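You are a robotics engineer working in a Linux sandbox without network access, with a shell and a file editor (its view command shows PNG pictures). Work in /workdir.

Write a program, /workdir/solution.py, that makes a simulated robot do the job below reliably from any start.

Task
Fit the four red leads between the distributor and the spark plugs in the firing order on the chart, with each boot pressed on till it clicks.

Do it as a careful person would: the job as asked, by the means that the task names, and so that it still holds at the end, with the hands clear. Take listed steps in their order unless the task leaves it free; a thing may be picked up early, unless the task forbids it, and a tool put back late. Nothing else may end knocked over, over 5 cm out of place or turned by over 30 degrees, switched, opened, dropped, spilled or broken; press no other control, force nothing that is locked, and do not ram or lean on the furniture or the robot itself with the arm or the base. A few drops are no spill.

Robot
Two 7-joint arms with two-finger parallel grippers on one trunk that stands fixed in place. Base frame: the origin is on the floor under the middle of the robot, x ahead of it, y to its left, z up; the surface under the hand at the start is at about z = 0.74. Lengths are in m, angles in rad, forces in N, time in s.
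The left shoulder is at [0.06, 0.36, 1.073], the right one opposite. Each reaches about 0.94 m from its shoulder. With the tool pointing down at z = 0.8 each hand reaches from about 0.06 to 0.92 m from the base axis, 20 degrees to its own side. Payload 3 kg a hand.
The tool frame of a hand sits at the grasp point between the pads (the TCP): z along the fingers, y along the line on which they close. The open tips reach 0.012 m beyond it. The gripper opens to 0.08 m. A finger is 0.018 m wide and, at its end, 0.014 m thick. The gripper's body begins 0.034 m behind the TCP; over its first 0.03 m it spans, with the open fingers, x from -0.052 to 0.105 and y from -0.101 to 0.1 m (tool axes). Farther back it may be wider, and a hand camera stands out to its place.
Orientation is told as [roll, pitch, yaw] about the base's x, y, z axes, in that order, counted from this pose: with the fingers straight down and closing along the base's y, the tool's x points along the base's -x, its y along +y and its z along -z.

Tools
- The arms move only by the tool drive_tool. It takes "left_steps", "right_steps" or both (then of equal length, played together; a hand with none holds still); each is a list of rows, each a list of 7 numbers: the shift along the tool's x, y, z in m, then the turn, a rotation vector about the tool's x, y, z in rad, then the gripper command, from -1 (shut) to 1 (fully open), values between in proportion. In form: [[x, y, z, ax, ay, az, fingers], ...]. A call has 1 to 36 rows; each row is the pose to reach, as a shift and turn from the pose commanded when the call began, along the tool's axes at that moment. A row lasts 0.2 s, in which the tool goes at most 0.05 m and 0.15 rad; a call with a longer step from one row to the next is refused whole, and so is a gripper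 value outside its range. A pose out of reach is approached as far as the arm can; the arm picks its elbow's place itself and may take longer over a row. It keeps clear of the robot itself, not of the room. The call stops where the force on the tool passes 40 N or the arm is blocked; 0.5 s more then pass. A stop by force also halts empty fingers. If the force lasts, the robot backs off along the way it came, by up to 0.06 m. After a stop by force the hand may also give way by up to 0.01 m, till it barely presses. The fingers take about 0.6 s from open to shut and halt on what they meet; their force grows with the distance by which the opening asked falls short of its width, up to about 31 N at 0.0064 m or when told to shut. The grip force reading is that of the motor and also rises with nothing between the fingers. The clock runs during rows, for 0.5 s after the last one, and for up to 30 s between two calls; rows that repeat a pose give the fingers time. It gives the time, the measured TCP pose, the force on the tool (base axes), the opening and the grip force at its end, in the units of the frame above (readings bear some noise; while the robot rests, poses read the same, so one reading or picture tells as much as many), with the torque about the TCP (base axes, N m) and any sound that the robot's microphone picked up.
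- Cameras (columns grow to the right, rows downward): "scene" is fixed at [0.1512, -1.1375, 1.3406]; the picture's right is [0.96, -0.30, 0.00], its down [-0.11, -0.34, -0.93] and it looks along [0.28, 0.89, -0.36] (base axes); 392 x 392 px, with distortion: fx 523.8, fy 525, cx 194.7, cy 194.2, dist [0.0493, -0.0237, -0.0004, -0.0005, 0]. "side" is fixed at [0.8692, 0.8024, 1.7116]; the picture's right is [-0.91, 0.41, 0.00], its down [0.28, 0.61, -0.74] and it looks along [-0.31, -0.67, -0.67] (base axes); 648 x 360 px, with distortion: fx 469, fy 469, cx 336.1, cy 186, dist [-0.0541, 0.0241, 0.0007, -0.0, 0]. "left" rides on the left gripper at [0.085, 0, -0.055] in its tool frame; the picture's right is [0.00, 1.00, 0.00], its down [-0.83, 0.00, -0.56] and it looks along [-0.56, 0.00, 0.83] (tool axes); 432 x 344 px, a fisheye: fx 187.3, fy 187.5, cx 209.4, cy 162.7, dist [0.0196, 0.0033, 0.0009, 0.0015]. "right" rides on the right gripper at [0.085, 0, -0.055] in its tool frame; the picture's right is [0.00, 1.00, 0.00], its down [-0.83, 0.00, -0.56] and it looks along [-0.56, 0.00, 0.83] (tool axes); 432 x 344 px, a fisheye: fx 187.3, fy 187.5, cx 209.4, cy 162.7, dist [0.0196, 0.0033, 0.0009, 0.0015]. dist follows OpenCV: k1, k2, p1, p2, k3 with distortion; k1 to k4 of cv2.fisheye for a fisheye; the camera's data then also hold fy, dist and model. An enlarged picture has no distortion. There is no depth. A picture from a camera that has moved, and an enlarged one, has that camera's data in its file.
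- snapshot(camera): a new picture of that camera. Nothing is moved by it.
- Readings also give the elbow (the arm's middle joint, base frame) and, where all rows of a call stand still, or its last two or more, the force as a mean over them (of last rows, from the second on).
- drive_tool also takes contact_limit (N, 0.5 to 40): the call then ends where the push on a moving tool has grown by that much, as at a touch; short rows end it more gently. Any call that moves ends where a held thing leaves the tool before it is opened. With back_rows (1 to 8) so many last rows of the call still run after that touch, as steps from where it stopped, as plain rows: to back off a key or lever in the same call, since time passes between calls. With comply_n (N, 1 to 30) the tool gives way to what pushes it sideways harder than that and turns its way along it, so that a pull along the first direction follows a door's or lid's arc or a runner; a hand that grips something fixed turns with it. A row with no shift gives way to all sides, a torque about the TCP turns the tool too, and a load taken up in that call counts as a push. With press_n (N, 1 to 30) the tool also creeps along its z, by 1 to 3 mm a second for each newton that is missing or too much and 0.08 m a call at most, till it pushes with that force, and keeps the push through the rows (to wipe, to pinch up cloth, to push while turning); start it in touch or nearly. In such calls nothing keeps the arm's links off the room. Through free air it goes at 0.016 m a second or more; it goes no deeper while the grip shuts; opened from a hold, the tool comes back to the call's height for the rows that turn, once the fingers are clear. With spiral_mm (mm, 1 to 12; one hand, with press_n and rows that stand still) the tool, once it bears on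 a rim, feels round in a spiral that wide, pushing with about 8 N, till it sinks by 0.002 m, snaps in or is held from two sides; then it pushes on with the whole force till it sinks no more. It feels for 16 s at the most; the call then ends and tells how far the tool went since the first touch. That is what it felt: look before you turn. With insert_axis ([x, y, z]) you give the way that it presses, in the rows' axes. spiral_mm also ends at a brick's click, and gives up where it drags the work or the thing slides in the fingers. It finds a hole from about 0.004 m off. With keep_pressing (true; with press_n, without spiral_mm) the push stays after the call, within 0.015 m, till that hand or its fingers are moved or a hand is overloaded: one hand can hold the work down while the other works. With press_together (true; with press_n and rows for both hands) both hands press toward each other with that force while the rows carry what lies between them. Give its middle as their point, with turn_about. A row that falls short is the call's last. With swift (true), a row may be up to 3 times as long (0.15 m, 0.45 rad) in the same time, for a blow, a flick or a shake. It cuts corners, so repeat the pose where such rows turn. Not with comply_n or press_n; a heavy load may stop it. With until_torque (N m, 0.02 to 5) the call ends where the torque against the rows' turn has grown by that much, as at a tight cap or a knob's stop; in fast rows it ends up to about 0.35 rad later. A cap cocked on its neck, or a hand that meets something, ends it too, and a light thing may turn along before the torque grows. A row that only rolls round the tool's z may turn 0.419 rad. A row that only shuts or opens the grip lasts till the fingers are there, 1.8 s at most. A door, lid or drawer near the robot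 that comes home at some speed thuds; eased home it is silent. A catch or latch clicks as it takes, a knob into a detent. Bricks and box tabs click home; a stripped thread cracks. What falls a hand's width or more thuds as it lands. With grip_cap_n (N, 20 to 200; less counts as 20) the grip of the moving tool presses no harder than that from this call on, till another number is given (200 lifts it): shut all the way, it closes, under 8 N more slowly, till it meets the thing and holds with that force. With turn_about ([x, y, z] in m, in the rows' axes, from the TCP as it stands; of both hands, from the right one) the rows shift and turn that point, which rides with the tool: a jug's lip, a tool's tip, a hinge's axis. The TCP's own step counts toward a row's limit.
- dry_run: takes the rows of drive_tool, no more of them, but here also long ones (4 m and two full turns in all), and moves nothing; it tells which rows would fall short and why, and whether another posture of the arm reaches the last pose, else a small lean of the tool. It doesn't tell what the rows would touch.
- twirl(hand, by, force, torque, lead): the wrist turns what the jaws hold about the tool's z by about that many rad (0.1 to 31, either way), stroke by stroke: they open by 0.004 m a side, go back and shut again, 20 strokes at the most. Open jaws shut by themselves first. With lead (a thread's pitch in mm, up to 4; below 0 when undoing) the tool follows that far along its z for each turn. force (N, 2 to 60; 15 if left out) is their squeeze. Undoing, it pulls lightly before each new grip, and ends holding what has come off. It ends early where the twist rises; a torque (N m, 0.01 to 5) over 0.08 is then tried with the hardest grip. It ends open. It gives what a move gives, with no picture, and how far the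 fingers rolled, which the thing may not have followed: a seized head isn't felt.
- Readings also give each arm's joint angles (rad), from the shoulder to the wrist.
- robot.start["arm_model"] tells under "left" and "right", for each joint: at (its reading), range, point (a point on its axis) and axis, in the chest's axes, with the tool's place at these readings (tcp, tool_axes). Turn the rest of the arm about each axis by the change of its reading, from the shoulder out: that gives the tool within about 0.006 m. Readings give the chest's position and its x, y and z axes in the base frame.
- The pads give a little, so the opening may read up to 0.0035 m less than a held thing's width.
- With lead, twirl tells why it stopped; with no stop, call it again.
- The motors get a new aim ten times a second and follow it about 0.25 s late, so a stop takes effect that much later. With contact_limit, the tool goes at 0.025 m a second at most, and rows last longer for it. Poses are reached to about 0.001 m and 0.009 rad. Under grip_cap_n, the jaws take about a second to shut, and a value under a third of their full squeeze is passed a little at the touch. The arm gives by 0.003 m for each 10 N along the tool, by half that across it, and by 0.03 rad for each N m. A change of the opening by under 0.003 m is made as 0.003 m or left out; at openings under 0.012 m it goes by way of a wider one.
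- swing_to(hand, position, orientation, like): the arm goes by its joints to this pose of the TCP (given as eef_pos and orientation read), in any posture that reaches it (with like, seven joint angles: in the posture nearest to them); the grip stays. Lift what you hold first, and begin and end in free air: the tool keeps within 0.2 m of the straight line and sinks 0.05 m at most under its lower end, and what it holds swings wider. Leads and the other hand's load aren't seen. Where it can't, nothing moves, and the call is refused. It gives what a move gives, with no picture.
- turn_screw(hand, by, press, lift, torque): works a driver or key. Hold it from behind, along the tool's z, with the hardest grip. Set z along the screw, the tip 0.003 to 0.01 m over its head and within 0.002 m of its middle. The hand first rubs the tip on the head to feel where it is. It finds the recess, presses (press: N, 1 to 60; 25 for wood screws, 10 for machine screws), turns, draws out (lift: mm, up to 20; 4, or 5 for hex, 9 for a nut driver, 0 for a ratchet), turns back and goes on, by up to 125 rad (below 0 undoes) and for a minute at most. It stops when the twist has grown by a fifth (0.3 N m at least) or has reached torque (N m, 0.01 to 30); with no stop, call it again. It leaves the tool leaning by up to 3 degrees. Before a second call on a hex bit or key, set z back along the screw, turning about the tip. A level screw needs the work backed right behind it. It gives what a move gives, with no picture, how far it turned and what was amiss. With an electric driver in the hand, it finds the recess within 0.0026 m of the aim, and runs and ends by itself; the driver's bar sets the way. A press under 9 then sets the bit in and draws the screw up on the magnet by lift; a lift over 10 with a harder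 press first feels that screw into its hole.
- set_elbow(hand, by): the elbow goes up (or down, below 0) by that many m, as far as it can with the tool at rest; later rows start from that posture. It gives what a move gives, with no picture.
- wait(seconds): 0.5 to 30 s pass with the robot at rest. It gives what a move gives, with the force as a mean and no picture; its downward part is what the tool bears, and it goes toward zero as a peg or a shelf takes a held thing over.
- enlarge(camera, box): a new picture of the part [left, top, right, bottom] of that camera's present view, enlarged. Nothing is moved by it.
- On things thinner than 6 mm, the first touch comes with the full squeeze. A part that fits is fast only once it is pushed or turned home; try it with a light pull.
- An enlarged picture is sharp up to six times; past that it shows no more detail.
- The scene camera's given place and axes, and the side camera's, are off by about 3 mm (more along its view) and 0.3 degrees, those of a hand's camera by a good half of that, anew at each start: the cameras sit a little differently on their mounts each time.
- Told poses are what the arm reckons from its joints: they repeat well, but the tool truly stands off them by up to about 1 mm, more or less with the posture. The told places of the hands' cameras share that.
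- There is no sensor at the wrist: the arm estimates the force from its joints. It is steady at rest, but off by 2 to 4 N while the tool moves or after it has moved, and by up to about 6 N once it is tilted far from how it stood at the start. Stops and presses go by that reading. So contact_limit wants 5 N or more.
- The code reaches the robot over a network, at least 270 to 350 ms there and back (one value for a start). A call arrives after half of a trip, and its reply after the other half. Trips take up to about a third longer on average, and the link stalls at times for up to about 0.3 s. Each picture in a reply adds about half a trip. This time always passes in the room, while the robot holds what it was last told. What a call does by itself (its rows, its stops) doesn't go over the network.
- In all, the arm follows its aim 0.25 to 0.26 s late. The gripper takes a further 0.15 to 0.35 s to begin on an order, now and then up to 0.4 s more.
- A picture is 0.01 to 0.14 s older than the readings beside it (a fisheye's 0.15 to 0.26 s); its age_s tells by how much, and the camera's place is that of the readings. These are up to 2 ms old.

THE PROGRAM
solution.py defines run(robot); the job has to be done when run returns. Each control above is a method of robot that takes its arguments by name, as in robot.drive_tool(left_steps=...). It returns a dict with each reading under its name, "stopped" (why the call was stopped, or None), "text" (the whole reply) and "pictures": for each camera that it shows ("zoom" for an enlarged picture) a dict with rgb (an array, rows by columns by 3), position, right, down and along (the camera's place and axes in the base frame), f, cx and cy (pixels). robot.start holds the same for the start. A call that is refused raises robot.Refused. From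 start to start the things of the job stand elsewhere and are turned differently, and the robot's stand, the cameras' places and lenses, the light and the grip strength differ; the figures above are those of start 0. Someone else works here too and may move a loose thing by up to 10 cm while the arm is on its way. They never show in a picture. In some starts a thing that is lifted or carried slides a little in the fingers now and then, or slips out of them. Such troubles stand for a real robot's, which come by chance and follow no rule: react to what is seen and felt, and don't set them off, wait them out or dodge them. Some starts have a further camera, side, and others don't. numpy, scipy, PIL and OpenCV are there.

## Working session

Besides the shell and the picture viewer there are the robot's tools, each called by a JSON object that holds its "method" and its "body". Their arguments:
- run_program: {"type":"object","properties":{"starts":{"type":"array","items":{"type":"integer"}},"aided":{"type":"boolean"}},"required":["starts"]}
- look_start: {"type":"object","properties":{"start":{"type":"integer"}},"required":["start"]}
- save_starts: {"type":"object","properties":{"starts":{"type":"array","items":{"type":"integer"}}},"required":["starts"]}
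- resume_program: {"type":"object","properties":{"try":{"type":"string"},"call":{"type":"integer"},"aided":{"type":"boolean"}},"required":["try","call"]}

Start 0 reads:
t: 0.0
left_eef_pos: [0.553, 0.1515, 1.0763]
left_orientation: [0.0, 0.0, 0.0]
left_force: [0.0, 0.0, 0.0]
left_ft_torque: [0.0, 0.0, 0.0]
left_finger_gap: 0.0802
left_gripper_force: 0.1
left_joint angles: [0.3, -0.04, 0.099, 2.101, 0.005, 1.079, 0.398]
left_elbow: [0.1239, 0.332, 1.3921]
right_eef_pos: [0.6143, -0.2674, 1.0548]
right_orientation: [0.0, 0.0, 0.0]
right_force: [0.0, 0.0, 0.0]
right_ft_torque: [0.0, 0.0, 0.0]
right_finger_gap: 0.0802
right_gripper_force: 0.2
right_joint angles: [0.084, 0.058, 0.084, 2.04, -0.005, 1.044, 0.169]
right_elbow: [0.1589, -0.3452, 1.3838]
chest position: [-0.0001, 0.0001, 1.073]
chest axes: [[1.0, 0.0, 0.0], [0.0, 1.0, 0.0], [0.0, 0.0, 1.0]]
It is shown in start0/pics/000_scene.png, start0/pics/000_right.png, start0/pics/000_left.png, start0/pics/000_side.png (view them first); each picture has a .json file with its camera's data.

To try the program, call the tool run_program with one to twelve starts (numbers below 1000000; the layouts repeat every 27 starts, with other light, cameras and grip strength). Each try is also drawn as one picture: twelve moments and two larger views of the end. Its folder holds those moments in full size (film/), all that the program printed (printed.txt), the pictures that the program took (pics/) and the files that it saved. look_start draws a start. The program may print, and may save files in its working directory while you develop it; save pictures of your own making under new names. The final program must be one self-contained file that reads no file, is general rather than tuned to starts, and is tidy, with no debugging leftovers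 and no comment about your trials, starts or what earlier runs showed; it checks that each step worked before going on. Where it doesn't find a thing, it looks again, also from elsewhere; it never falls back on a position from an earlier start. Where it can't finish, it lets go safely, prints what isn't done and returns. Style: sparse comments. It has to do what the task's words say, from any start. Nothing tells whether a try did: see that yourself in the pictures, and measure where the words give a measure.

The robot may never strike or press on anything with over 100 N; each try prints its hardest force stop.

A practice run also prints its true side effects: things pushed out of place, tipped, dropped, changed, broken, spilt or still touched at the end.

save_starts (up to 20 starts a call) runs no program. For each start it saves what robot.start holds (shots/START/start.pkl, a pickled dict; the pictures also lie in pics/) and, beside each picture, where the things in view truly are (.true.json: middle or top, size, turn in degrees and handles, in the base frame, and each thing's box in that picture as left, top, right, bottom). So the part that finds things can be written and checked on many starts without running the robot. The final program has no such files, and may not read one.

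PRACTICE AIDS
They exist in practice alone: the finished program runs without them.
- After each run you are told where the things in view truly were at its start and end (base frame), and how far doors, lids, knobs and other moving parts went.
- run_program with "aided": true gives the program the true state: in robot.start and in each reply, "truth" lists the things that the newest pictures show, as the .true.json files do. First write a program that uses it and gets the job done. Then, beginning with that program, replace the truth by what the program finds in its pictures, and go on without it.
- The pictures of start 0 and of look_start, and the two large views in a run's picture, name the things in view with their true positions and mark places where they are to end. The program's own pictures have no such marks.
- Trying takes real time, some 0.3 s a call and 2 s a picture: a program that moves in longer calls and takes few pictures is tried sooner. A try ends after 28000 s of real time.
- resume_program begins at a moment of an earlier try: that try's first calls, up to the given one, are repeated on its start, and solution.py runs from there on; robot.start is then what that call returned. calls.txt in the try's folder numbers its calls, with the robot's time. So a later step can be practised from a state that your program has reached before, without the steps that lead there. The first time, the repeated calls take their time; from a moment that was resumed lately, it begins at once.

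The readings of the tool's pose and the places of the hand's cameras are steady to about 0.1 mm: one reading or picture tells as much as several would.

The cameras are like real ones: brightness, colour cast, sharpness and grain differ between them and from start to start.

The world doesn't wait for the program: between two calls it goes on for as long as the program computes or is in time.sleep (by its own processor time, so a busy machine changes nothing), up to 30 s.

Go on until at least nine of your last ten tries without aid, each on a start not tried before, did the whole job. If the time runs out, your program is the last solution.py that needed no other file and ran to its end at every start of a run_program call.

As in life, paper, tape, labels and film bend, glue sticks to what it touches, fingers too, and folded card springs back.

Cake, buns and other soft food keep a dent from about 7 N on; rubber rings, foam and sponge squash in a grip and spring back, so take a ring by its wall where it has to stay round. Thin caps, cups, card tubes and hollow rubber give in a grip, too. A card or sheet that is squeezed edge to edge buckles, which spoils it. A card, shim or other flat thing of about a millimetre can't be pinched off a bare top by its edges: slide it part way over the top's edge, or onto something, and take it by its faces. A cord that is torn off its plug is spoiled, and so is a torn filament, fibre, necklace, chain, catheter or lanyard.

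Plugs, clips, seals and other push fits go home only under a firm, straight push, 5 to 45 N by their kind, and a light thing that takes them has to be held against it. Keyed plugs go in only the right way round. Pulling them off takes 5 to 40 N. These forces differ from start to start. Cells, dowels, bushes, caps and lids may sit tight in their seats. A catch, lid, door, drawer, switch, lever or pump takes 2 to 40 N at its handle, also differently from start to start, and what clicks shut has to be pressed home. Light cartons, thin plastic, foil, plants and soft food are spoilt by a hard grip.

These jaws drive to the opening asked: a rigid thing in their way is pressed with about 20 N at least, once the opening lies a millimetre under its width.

```bash
cd /workdir; ls -laR . | head -50; cat start0/pics/*.json; nproc; free -g; python3 -c "import cv2, numpy, scipy; print(cv2.__version__, numpy.__version__, scipy.__version__)"
```

```text
.:
total 16
drwxr-xr-x  4 agent agent 4096 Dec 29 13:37 .
drwxr-xr-x 22 root  root  4096 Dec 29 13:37 ..
drwxr-xr-x  2 agent agent 4096 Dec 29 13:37 pics
drwxr-xr-x  3 agent agent 4096 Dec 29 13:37 start0

./pics:
total 8
drwxr-xr-x 2 agent agent 4096 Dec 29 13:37 .
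drwxr-xr-x 4 agent agent 4096 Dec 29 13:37 ..

./start0:
total 12
drwxr-xr-x 3 agent agent 4096 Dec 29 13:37 .
drwxr-xr-x 4 agent agent 4096 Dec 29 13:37 ..
drwxr-xr-x 2 agent agent 4096 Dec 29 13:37 pics

./start0/pics:
total 1072
drwxr-xr-x 2 agent agent   4096 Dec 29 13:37 .
drwxr-xr-x 3 agent agent   4096 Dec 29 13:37 ..
-rw-r--r-- 1 agent agent    272 Jan  1  1970 000_left.json
-rw-r--r-- 1 agent agent 226875 Jan  1  1970 000_left.png
-rw-r--r-- 1 agent agent    271 Jan  1  1970 000_right.json
-rw-r--r-- 1 agent agent 226728 Jan  1  1970 000_right.png
-rw-r--r-- 1 agent agent    279 Jan  1  1970 000_scene.json
-rw-r--r-- 1 agent agent 258646 Jan  1  1970 000_scene.png
-rw-r--r-- 1 agent agent    274 Jan  1  1970 000_side.json
-rw-r--r-- 1 agent agent 351589 Jan  1  1970 000_side.png
{"position": [0.4678, 0.1521, 1.1305], "right": [0.0018, 1.0, -0.0005], "down": [0.8265, -0.0012, 0.5629], "along": [0.5629, -0.0014, -0.8265], "f": 187.3, "cx": 209.4, "cy": 162.7, "fy": 187.5, "dist": [0.0196, 0.0033, 0.0009, 0.0015], "model": "fisheye", "age_s": 0.204}{"position": [0.5296, -0.2674, 1.1099], "right": [0.0019, 1.0, -0.0002], "down": [0.827, -0.0014, 0.5623], "along": [0.5623, -0.0013, -0.827], "f": 187.3, "cx": 209.4, "cy": 162.7, "fy": 187.5, "dist": [0.0196, 0.0033, 0.0009, 0.0015], "model": "fisheye", "age_s": 0.201}{"position": [0.1512, -1.1375, 1.3406], "right": [0.9553, -0.2955, 0.0], "down": [-0.1059, -0.3423, -0.9336], "along": [0.2759, 0.8919, -0.3583], "f": 523.8, "cx": 194.7, "cy": 194.2, "fy": 525.0, "dist": [0.0493, -0.0237, -0.0004, -0.0005, 0], "model": "radial", "age_s": 0.051}{"position": [0.8692, 0.8024, 1.7116], "right": [-0.9102, 0.4142, 0.0], "down": [0.2785, 0.6121, -0.7401], "along": [-0.3065, -0.6736, -0.6725], "f": 469.0, "cx": 336.1, "cy": 186.0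, "fy": 469.0, "dist": [-0.0541, 0.0241, 0.0007, -0.0, 0], "model": "radial", "age_s": 0.031}2
               total        used        free      shared  buff/cache   available
Mem:               3           0           3           0           0           3
Swap:              0           0           0
4.12.0 2.3.5 1.16.1
```

View /workdir/start0/pics/000_scene.png

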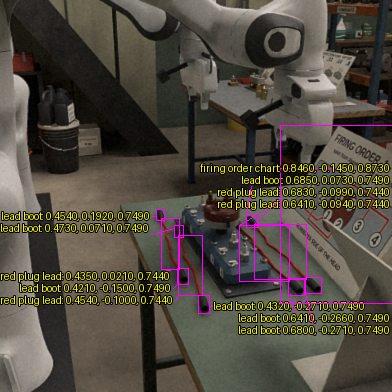

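View /workdir/start0/pics/000_right.png

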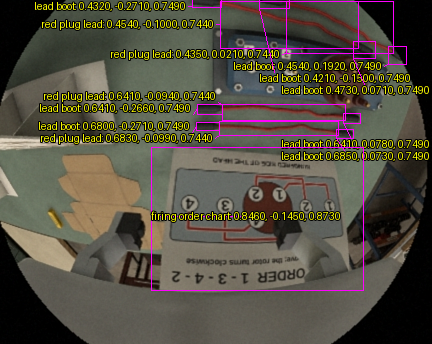

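View /workdir/start0/pics/000_left.png

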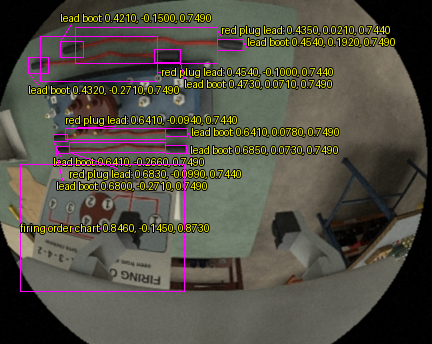

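View /workdir/start0/pics/000_side.png

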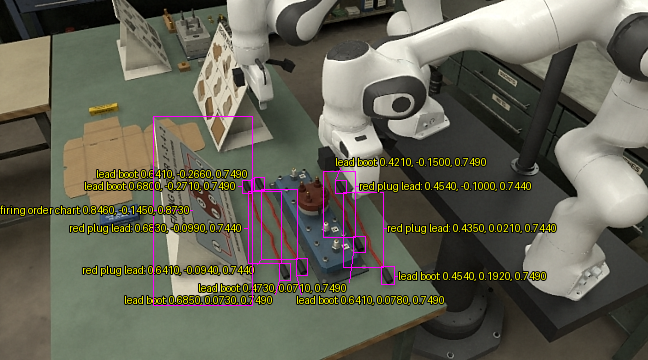

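{"method": "save_starts", "body": {"starts": [0,1,2,3,4,5,6,7,8,9,10,11,12,13,14,15,16,17,18,19]}}

```text
shots/0: start.pkl, pics/000_scene.true.json, pics/000_right.true.json, pics/000_left.true.json, pics/000_side.true.json
shots/1: start.pkl, pics/000_scene.true.json, pics/000_right.true.json, pics/000_left.true.json, pics/000_side.true.json
shots/2: start.pkl, pics/000_scene.true.json, pics/000_right.true.json, pics/000_left.true.json, pics/000_side.true.json
shots/3: start.pkl, pics/000_scene.true.json, pics/000_right.true.json, pics/000_left.true.json, pics/000_side.true.json
shots/4: start.pkl, pics/000_scene.true.json, pics/000_right.true.json, pics/000_left.true.json, pics/000_side.true.json
shots/5: start.pkl, pics/000_scene.true.json, pics/000_right.true.json, pics/000_left.true.json, pics/000_side.true.json
shots/6: start.pkl, pics/000_scene.true.json, pics/000_right.true.json, pics/000_left.true.json, pics/000_side.true.json
shots/7: start.pkl, pics/000_scene.true.json, pics/000_right.true.json, pics/000_left.true.json, pics/000_side.true.json
shots/8: start.pkl, pics/000_scene.true.json, pics/000_right.true.json, pics/000_left.true.json, pics/000_side.true.json
shots/9: start.pkl, pics/000_scene.true.json, pics/000_right.true.json, pics/000_left.true.json, pics/000_side.true.json
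shots/10: start.pkl, pics/000_scene.true.json, pics/000_right.true.json, pics/000_left.true.json, pics/000_side.true.json
shots/11: start.pkl, pics/000_scene.true.json, pics/000_right.true.json, pics/000_left.true.json, pics/000_side.true.json
shots/12: start.pkl, pics/000_scene.true.json, pics/000_right.true.json, pics/000_left.true.json, pics/000_side.true.json
shots/13: start.pkl, pics/000_scene.true.json, pics/000_right.true.json, pics/000_left.true.json, pics/000_side.true.json
shots/14: start.pkl, pics/000_scene.true.json, pics/000_right.true.json, pics/000_left.true.json, pics/000_side.true.json
shots/15: start.pkl, pics/000_scene.true.json, pics/000_right.true.json, pics/000_left.true.json, pics/000_side.true.json
shots/16: start.pkl, pics/000_scene.true.json, pics/000_right.true.json, pics/000_left.true.json, pics/000_side.true.json
shots/17: start.pkl, pics/000_scene.true.json, pics/000_right.true.json, pics/000_left.true.json, pics/000_side.true.json
shots/18: start.pkl, pics/000_scene.true.json, pics/000_right.true.json, pics/000_left.true.json, pics/000_side.true.json
shots/19: start.pkl, pics/000_scene.true.json, pics/000_right.true.json, pics/000_left.true.json, pics/000_side.true.json
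```

{"method": "save_starts", "body": {"starts": [20,21,22,23,24,25,26]}}

```text
shots/20: start.pkl, pics/000_scene.true.json, pics/000_right.true.json, pics/000_left.true.json, pics/000_side.true.json
shots/21: start.pkl, pics/000_scene.true.json, pics/000_right.true.json, pics/000_left.true.json, pics/000_side.true.json
shots/22: start.pkl, pics/000_scene.true.json, pics/000_right.true.json, pics/000_left.true.json, pics/000_side.true.json
shots/23: start.pkl, pics/000_scene.true.json, pics/000_right.true.json, pics/000_left.true.json, pics/000_side.true.json
shots/24: start.pkl, pics/000_scene.true.json, pics/000_right.true.json, pics/000_left.true.json, pics/000_side.true.json
shots/25: start.pkl, pics/000_scene.true.json, pics/000_right.true.json, pics/000_left.true.json, pics/000_side.true.json
shots/26: start.pkl, pics/000_scene.true.json, pics/000_right.true.json, pics/000_left.true.json, pics/000_side.true.json
```

```bash
cd /workdir; ls shots/0 shots/0/pics; for c in scene right left side; do cat shots/0/pics/000_$c.true.json; echo; done; python3 -c "
import pickle
s=pickle.load(open('shots/0/start.pkl','rb'))
for k,v in s.items():
    if k=='pictures':
        for c,p in v.items(): print(c,{a:(b if a!='rgb' else b.shape) for a,b in p.items()})
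    else: print(k,repr(v))
"
```

```text
shots/0:
pics
start.pkl

shots/0/pics:
000_left.json
000_left.png
000_left.true.json
000_right.json
000_right.png
000_right.true.json
000_scene.json
000_scene.png
000_scene.true.json
000_side.json
000_side.png
000_side.true.json
{"time_s": 0.0, "things": [{"name": "red plug lead", "centre": [0.435, 0.021, 0.744], "corners": [[0.422, -0.128, 0.749], [0.422, -0.128, 0.749], [0.452, 0.17, 0.749], [0.452, 0.17, 0.749]], "top_z": 0.749, "box": [161, 218, 179, 269]}, {"name": "lead boot", "centre": [0.454, 0.192, 0.749], "size": [0.018, 0.018, 0.048], "yaw": -8.0, "tilt": 90, "foot_top_z": [0.74, 0.758], "box": [156, 209, 164, 220]}, {"name": "lead boot", "centre": [0.421, -0.15, 0.749], "size": [0.018, 0.018, 0.048], "yaw": -105.0, "tilt": 90, "foot_top_z": [0.74, 0.758], "box": [177, 268, 188, 284]}, {"name": "red plug lead", "centre": [0.454, -0.1, 0.744], "corners": [[0.435, -0.249, 0.749], [0.435, -0.249, 0.749], [0.471, 0.049, 0.749], [0.471, 0.049, 0.749]], "top_z": 0.749, "box": [178, 235, 202, 295]}, {"name": "lead boot", "centre": [0.473, 0.071, 0.749], "size": [0.018, 0.018, 0.048], "yaw": 24.0, "tilt": 90, "foot_top_z": [0.74, 0.758], "box": [174, 225, 183, 237]}, {"name": "lead boot", "centre": [0.432, -0.271, 0.749], "size": [0.018, 0.018, 0.048], "yaw": 149.0, "tilt": 90, "foot_top_z": [0.74, 0.758], "box": [198, 295, 209, 313]}, {"name": "red plug lead", "centre": [0.641, -0.094, 0.744], "corners": [[0.641, 0.056, 0.749], [0.641, -0.244, 0.749], [0.641, -0.244, 0.749], [0.641, 0.056, 0.749]], "top_z": 0.749, "box": [239, 225, 289, 281]}, {"name": "lead boot", "centre": [0.641, 0.078, 0.749], "size": [0.018, 0.018, 0.048], "yaw": -5.0, "tilt": 90, "foot_top_z": [0.74, 0.758]}, {"name": "lead boot", "centre": [0.641, -0.266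, 0.749], "size": [0.018, 0.018, 0.048], "yaw": -8.0, "tilt": 90, "foot_top_z": [0.74, 0.758], "box": [288, 278, 304, 295]}, {"name": "red plug lead", "centre": [0.683, -0.099, 0.744], "corners": [[0.685, 0.051, 0.749], [0.681, -0.249, 0.749], [0.681, -0.249, 0.749], [0.685, 0.051, 0.749]], "top_z": 0.749, "box": [254, 224, 306, 279]}, {"name": "lead boot", "centre": [0.685, 0.073, 0.749], "size": [0.018, 0.018, 0.048], "yaw": -6.0, "tilt": 90, "foot_top_z": [0.74, 0.758], "box": [246, 215, 257, 227]}, {"name": "lead boot", "centre": [0.68, -0.271, 0.749], "size": [0.018, 0.018, 0.048], "yaw": -176.0, "tilt": 90, "foot_top_z": [0.74, 0.758], "box": [305, 277, 321, 293]}, {"name": "firing order chart", "centre": [0.846, -0.145, 0.873], "size": [0.42, 0.193, 0.265], "yaw": -95.0, "tilt": 0, "foot_top_z": [0.74, 1.005], "box": [280, 125, 394, 303]}]}
{"time_s": 0.0, "things": [{"name": "red plug lead", "centre": [0.435, 0.021, 0.744], "corners": [[0.422, -0.128, 0.749], [0.422, -0.128, 0.749], [0.452, 0.17, 0.749], [0.452, 0.17, 0.749]], "top_z": 0.749, "box": [286, 1, 393, 53]}, {"name": "lead boot", "centre": [0.454, 0.192, 0.749], "size": [0.018, 0.018, 0.048], "yaw": -8.0, "tilt": 90, "foot_top_z": [0.74, 0.758], "box": [388, 46, 406, 64]}, {"name": "lead boot", "centre": [0.421, -0.15, 0.749], "size": [0.018, 0.018, 0.048], "yaw": -105.0, "tilt": 90, "foot_top_z": [0.74, 0.758], "box": [259, -7, 289, 8]}, {"name": "red plug lead", "centre": [0.454, -0.1, 0.744], "corners": [[0.435, -0.249, 0.749], [0.435, -0.249, 0.749], [0.471, 0.049, 0.749], [0.471, 0.049, 0.749]], "top_z": 0.749, "box": [220, 1, 358, 48]}, {"name": "lead boot", "centre": [0.473, 0.071, 0.749], "size": [0.018, 0.018, 0.048], "yaw": 24.0, "tilt": 90, "foot_top_z": [0.74, 0.758], "box": [353, 41, 375,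 58]}, {"name": "lead boot", "centre": [0.432, -0.271, 0.749], "size": [0.018, 0.018, 0.048], "yaw": 149.0, "tilt": 90, "foot_top_z": [0.74, 0.758], "box": [192, -5, 221, 7]}, {"name": "red plug lead", "centre": [0.641, -0.094, 0.744], "corners": [[0.641, 0.056, 0.749], [0.641, -0.244, 0.749], [0.641, -0.244, 0.749], [0.641, 0.056, 0.749]], "top_z": 0.749, "box": [222, 104, 345, 120]}, {"name": "lead boot", "centre": [0.641, 0.078, 0.749], "size": [0.018, 0.018, 0.048], "yaw": -5.0, "tilt": 90, "foot_top_z": [0.74, 0.758], "box": [343, 113, 360, 123]}, {"name": "lead boot", "centre": [0.641, -0.266, 0.749], "size": [0.018, 0.018, 0.048], "yaw": -8.0, "tilt": 90, "foot_top_z": [0.74, 0.758], "box": [197, 104, 222, 114]}, {"name": "red plug lead", "centre": [0.683, -0.099, 0.744], "corners": [[0.685, 0.051, 0.749], [0.681, -0.249, 0.749], [0.681, -0.249, 0.749], [0.685, 0.051, 0.749]], "top_z": 0.749, "box": [219, 121, 338, 135]}, {"name": "lead boot", "centre": [0.685, 0.073, 0.749], "size": [0.018, 0.018, 0.048], "yaw": -6.0, "tilt": 90, "foot_top_z": [0.74, 0.758], "box": [336, 129, 353, 138]}, {"name": "lead boot", "centre": [0.68, -0.271, 0.749], "size": [0.018, 0.018, 0.048], "yaw": -176.0, "tilt": 90, "foot_top_z": [0.74, 0.758], "box": [196, 122, 219, 130]}, {"name": "firing order chart", "centre": [0.846, -0.145, 0.873], "size": [0.42, 0.193, 0.265], "yaw": -95.0, "tilt": 0, "foot_top_z": [0.74, 1.005], "box": [151, 147, 363, 290]}]}
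{"time_s": 0.0, "things": [{"name": "red plug lead", "centre": [0.435, 0.021, 0.744], "corners": [[0.422, -0.128, 0.749], [0.422, -0.128, 0.749], [0.452, 0.17, 0.749], [0.452, 0.17, 0.749]], "top_z": 0.749, "box": [75, 27, 217, 63]}, {"name": "lead boot", "centre": [0.454, 0.192, 0.749], "size": [0.018, 0.018, 0.048], "yaw": -8.0, "tilt": 90, "foot_top_z": [0.74, 0.758], "box": [217, 39, 243, 50]}, {"name": "lead boot", "centre": [0.421, -0.15, 0.749], "size": [0.018, 0.018, 0.048], "yaw": -105.0, "tilt": 90, "foot_top_z": [0.74, 0.758], "box": [60, 41, 83, 57]}, {"name": "red plug lead", "centre": [0.454, -0.1, 0.744], "corners": [[0.435, -0.249, 0.749], [0.435, -0.249, 0.749], [0.471, 0.049, 0.749], [0.471, 0.049, 0.749]], "top_z": 0.749, "box": [40, 36, 157, 81]}, {"name": "lead boot", "centre": [0.473, 0.071, 0.749], "size": [0.018, 0.018, 0.048], "yaw": 24.0, "tilt": 90, "foot_top_z": [0.74, 0.758], "box": [154, 49, 180, 62]}, {"name": "lead boot", "centre": [0.432, -0.271, 0.749], "size": [0.018, 0.018, 0.048], "yaw": 149.0, "tilt": 90, "foot_top_z": [0.74, 0.758], "box": [28, 57, 48, 73]}, {"name": "red plug lead", "centre": [0.641, -0.094, 0.744], "corners": [[0.641, 0.056, 0.749], [0.641, -0.244, 0.749], [0.641, -0.244, 0.749], [0.641, 0.056, 0.749]], "top_z": 0.749, "box": [65, 128, 165, 139]}, {"name": "lead boot", "centre": [0.641, 0.078, 0.749], "size": [0.018, 0.018, 0.048], "yaw": -5.0, "tilt": 90, "foot_top_z": [0.74, 0.758], "box": [165, 128, 187, 136]}, {"name": "lead boot", "centre": [0.641, -0.266, 0.749], "size": [0.018, 0.018, 0.048], "yaw": -8.0, "tilt": 90, "foot_top_z": [0.74, 0.758], "box": [53, 134, 67, 141]}, {"name": "red plug lead", "centre": [0.683, -0.099, 0.744], "corners": [[0.685, 0.051, 0.749], [0.681, -0.249, 0.749], [0.681, -0.249, 0.749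], [0.685, 0.051, 0.749]], "top_z": 0.749, "box": [69, 142, 165, 152]}, {"name": "lead boot", "centre": [0.685, 0.073, 0.749], "size": [0.018, 0.018, 0.048], "yaw": -6.0, "tilt": 90, "foot_top_z": [0.74, 0.758], "box": [165, 145, 186, 153]}, {"name": "lead boot", "centre": [0.68, -0.271, 0.749], "size": [0.018, 0.018, 0.048], "yaw": -176.0, "tilt": 90, "foot_top_z": [0.74, 0.758], "box": [56, 146, 69, 153]}, {"name": "firing order chart", "centre": [0.846, -0.145, 0.873], "size": [0.42, 0.193, 0.265], "yaw": -95.0, "tilt": 0, "foot_top_z": [0.74, 1.005], "box": [20, 164, 184, 291]}]}
{"time_s": 0.0, "things": [{"name": "red plug lead", "centre": [0.435, 0.021, 0.744], "corners": [[0.422, -0.128, 0.749], [0.422, -0.128, 0.749], [0.452, 0.17, 0.749], [0.452, 0.17, 0.749]], "top_z": 0.749, "box": [343, 192, 383, 267]}, {"name": "lead boot", "centre": [0.454, 0.192, 0.749], "size": [0.018, 0.018, 0.048], "yaw": -8.0, "tilt": 90, "foot_top_z": [0.74, 0.758], "box": [381, 266, 394, 284]}, {"name": "lead boot", "centre": [0.421, -0.15, 0.749], "size": [0.018, 0.018, 0.048], "yaw": -105.0, "tilt": 90, "foot_top_z": [0.74, 0.758], "box": [335, 180, 346, 193]}, {"name": "red plug lead", "centre": [0.454, -0.1, 0.744], "corners": [[0.435, -0.249, 0.749], [0.435, -0.249, 0.749], [0.471, 0.049, 0.749], [0.471, 0.049, 0.749]], "top_z": 0.749, "box": [323, 171, 355, 237]}, {"name": "lead boot", "centre": [0.473, 0.071, 0.749], "size": [0.018, 0.018, 0.048], "yaw": 24.0, "tilt": 90, "foot_top_z": [0.74, 0.758], "box": [353, 236, 365, 252]}, {"name": "lead boot", "centre": [0.432, -0.271, 0.749], "size": [0.018, 0.018, 0.048], "yaw": 149.0, "tilt": 90, "foot_top_z": [0.74, 0.758]}, {"name": "red plug lead", "centre": [0.641, -0.094, 0.744], "corners": [[0.641, 0.056, 0.749], [0.641, -0.244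, 0.749], [0.641, -0.244, 0.749], [0.641, 0.056, 0.749]], "top_z": 0.749, "box": [261, 189, 297, 259]}, {"name": "lead boot", "centre": [0.641, 0.078, 0.749], "size": [0.018, 0.018, 0.048], "yaw": -5.0, "tilt": 90, "foot_top_z": [0.74, 0.758], "box": [296, 258, 307, 275]}, {"name": "lead boot", "centre": [0.641, -0.266, 0.749], "size": [0.018, 0.018, 0.048], "yaw": -8.0, "tilt": 90, "foot_top_z": [0.74, 0.758], "box": [254, 177, 264, 190]}, {"name": "red plug lead", "centre": [0.683, -0.099, 0.744], "corners": [[0.685, 0.051, 0.749], [0.681, -0.249, 0.749], [0.681, -0.249, 0.749], [0.685, 0.051, 0.749]], "top_z": 0.749, "box": [248, 191, 281, 263]}, {"name": "lead boot", "centre": [0.685, 0.073, 0.749], "size": [0.018, 0.018, 0.048], "yaw": -6.0, "tilt": 90, "foot_top_z": [0.74, 0.758], "box": [279, 263, 290, 280]}, {"name": "lead boot", "centre": [0.68, -0.271, 0.749], "size": [0.018, 0.018, 0.048], "yaw": -176.0, "tilt": 90, "foot_top_z": [0.74, 0.758], "box": [242, 180, 251, 193]}, {"name": "firing order chart", "centre": [0.846, -0.145, 0.873], "size": [0.42, 0.193, 0.265], "yaw": -95.0, "tilt": 0, "foot_top_z": [0.74, 1.005], "box": [153, 116, 252, 305]}]}
stopped None
text 't: 0.0\nleft_eef_pos: [0.553, 0.1515, 1.0763]\nleft_orientation: [0.0, 0.0, 0.0]\nleft_force: [0.0, 0.0, 0.0]\nleft_ft_torque: [0.0, 0.0, 0.0]\nleft_finger_gap: 0.0802\nleft_gripper_force: 0.1\nleft_joint angles: [0.3, -0.04, 0.099, 2.101, 0.005, 1.079, 0.398]\nleft_elbow: [0.1239, 0.332, 1.3921]\nright_eef_pos: [0.6143, -0.2674, 1.0548]\nright_orientation: [0.0, 0.0, 0.0]\nright_force: [0.0, 0.0, 0.0]\nright_ft_torque: [0.0, 0.0, 0.0]\nright_finger_gap: 0.0802\nright_gripper_force: 0.2\nright_joint angles: [0.084, 0.058, 0.084, 2.04, -0.005, 1.044, 0.169]\nright_elbow: [0.1589, -0.3452, 1.3838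]\nchest position: [-0.0001, 0.0001, 1.073]\nchest axes: [[1.0, 0.0, 0.0], [0.0, 1.0, 0.0], [0.0, 0.0, 1.0]]'
t 0.0
left_eef_pos [0.553, 0.1515, 1.0763]
left_orientation [0.0, 0.0, 0.0]
left_force [0.0, 0.0, 0.0]
left_ft_torque [0.0, 0.0, 0.0]
left_finger_gap 0.0802
left_gripper_force 0.1
left_joint angles [0.3, -0.04, 0.099, 2.101, 0.005, 1.079, 0.398]
left_elbow [0.1239, 0.332, 1.3921]
right_eef_pos [0.6143, -0.2674, 1.0548]
right_orientation [0.0, 0.0, 0.0]
right_force [0.0, 0.0, 0.0]
right_ft_torque [0.0, 0.0, 0.0]
right_finger_gap 0.0802
right_gripper_force 0.2
right_joint angles [0.084, 0.058, 0.084, 2.04, -0.005, 1.044, 0.169]
right_elbow [0.1589, -0.3452, 1.3838]
chest position [-0.0001, 0.0001, 1.073]
chest axes [[1.0, 0.0, 0.0], [0.0, 1.0, 0.0], [0.0, 0.0, 1.0]]
scene {'position': array([ 0.1512, -1.1375,  1.3406]), 'right': array([ 0.9553, -0.2955,  0.    ]), 'down': array([-0.1059, -0.3423, -0.9336]), 'along': array([ 0.2759,  0.8919, -0.3583]), 'f': 523.8, 'cx': 194.7, 'cy': 194.2, 'fy': 525.0, 'dist': array([ 0.0493, -0.0237, -0.0004, -0.0005,  0.    ]), 'model': 'radial', 'age_s': 0.051, 'rgb': (392, 392, 3)}
right {'position': array([ 0.5296, -0.2674,  1.1099]), 'right': array([ 1.9e-03,  1.0e+00, -2.0e-04]), 'down': array([ 0.827 , -0.0014,  0.5623]), 'along': array([ 0.5623, -0.0013, -0.827 ]), 'f': 187.3, 'cx': 209.4, 'cy': 162.7, 'fy': 187.5, 'dist': array([0.0196, 0.0033, 0.0009, 0.0015]), 'model': 'fisheye', 'age_s': 0.201, 'rgb': (344, 432, 3)}
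left {'position': array([0.4678, 0.1521, 1.1305]), 'right': array([ 1.8e-03,  1.0e+00, -5.0e-04]), 'down': array([ 0.8265, -0.0012,  0.5629]), 'along': array([ 0.5629, -0.0014, -0.8265]), 'f': 187.3, 'cx': 209.4, 'cy': 162.7, 'fy': 187.5, 'dist': array([0.0196, 0.0033, 0.0009, 0.0015]), 'model': 'fisheye', 'age_s': 0.204, 'rgb': (344, 432, 3)}
side {'position': array([0.8692, 0.8024, 1.7116]), 'right': array([-0.9102,  0.4142,  0.    ]), 'down': array([ 0.2785,  0.6121, -0.7401]), 'along': array([-0.3065, -0.6736, -0.6725]), 'f': 469.0, 'cx': 336.1, 'cy': 186.0, 'fy': 469.0, 'dist': array([-0.0541,  0.0241,  0.0007, -0.    ,  0.    ]), 'model': 'radial', 'age_s': 0.031, 'rgb': (360, 648, 3)}
arm_model {'left': {'at': [0.3002, -0.03979, 0.09948, 2.1019, 0.00436, 1.07896, 0.39724], 'range': [[-2.86234, 2.86234], [-1.72788, 1.72788], [-2.86234, 2.86234], [0.10472, 3.03687], [-2.86234, 2.86234], [-0.57596, 3.12414], [-3.64774, 2.07694]], 'point': [[0.06, 0.36, 0.0], [0.06, 0.36, 0.0], [0.048, 0.3637, 0.3157], [0.1239, 0.3316, 0.319], [0.4719, 0.1852, 0.2105], [0.4719, 0.1852, 0.2105], [0.553, 0.1512, 0.1035]], 'axis': [[0.0, 0.0, -1.0], [0.2956, 0.9553, 0.0], [0.038, -0.0118, -0.9992], [0.3889, 0.9213, 0.0039], [-0.8129, 0.3411, 0.472], [0.387, 0.9221, 0.0001], [-0.0003, 0.0001, 1.0]], 'slides': [False, False, False, False, False, False, False], 'tcp': [0.5531, 0.1512, 0.0035], 'tool_axes': [[-1.0, 0.0001, -0.0003], [0.0001, 1.0, -0.0001], [0.0003, -0.0001, -1.0]]}, 'right': {'at': [0.0829, 0.05794, 0.0836, 2.03994, -0.00559, 1.04406, 0.16965], 'range': [[-2.86234, 2.86234], [-1.72788, 1.72788], [-2.86234, 2.86234], [0.10472, 3.03687], [-2.86234, 2.86234], [-0.57596, 3.12414], [-3.64774, 2.07694]], 'point': [[0.06, -0.36, 0.0], [0.06, -0.36, 0.0], [0.0782, -0.3585, 0.3155],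 [0.1595, -0.3448, 0.3107], [0.5276, -0.2824, 0.1889], [0.5276, -0.2824, 0.1889], [0.6143, -0.2675, 0.0819]], 'axis': [[0.0, 0.0, 1.0], [-0.0829, 0.9966, 0.0], [0.0577, 0.0048, 0.9983], [-0.1657, 0.9862, 0.0048], [0.852, 0.1456, -0.5029], [-0.1685, 0.9857, 0.0], [-0.0002, 0.0, -1.0]], 'slides': [False, False, False, False, False, False, False], 'tcp': [0.6143, -0.2675, -0.0181], 'tool_axes': [[-1.0, 0.0003, 0.0002], [0.0003, 1.0, 0.0], [-0.0002, 0.0, -1.0]]}}
```

```bash
cd /workdir; mkdir -p dev; cat > dev/mont.py <<'E'
import sys, cv2, numpy as np
def mont(paths, cols, out, scale=1.0, labels=None):
    ims=[cv2.imread(p) if isinstance(p,str) else p for p in paths]
    ims=[cv2.resize(i,None,fx=scale,fy=scale,interpolation=cv2.INTER_AREA if scale<1 else cv2.INTER_CUBIC) for i in ims]
    h=max(i.shape[0] for i in ims); w=max(i.shape[1] for i in ims)
    rows=(len(ims)+cols-1)//cols
    M=np.zeros((rows*h,cols*w,3),np.uint8)
    for k,i in enumerate(ims):
        r,c=divmod(k,cols); M[r*h:r*h+i.shape[0],c*w:c*w+i.shape[1]]=i
        if labels: cv2.putText(M,str(labels[k]),(c*w+3,r*h+14),0,0.5,(0,255,255),1)
    cv2.imwrite(out,M)
E
python3 -c "
import sys; sys.path.insert(0,'dev')
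from mont import *
mont([f'shots/{i}/pics/000_side.png' for i in range(0,9)],3,'dev/m1.png',1,list(range(9)))
mont([f'shots/{i}/pics/000_side.png' for i in range(9,18)],3,'dev/m2.png',1,list(range(9,18)))
mont([f'shots/{i}/pics/000_side.png' for i in range(18,27)],3,'dev/m3.png',1,list(range(18,27)))
mont([f'shots/{i}/pics/000_right.png' for i in range(0,12)],4,'dev/m4.png',1,list(range(12)))
"
```

```text
(no output)
```

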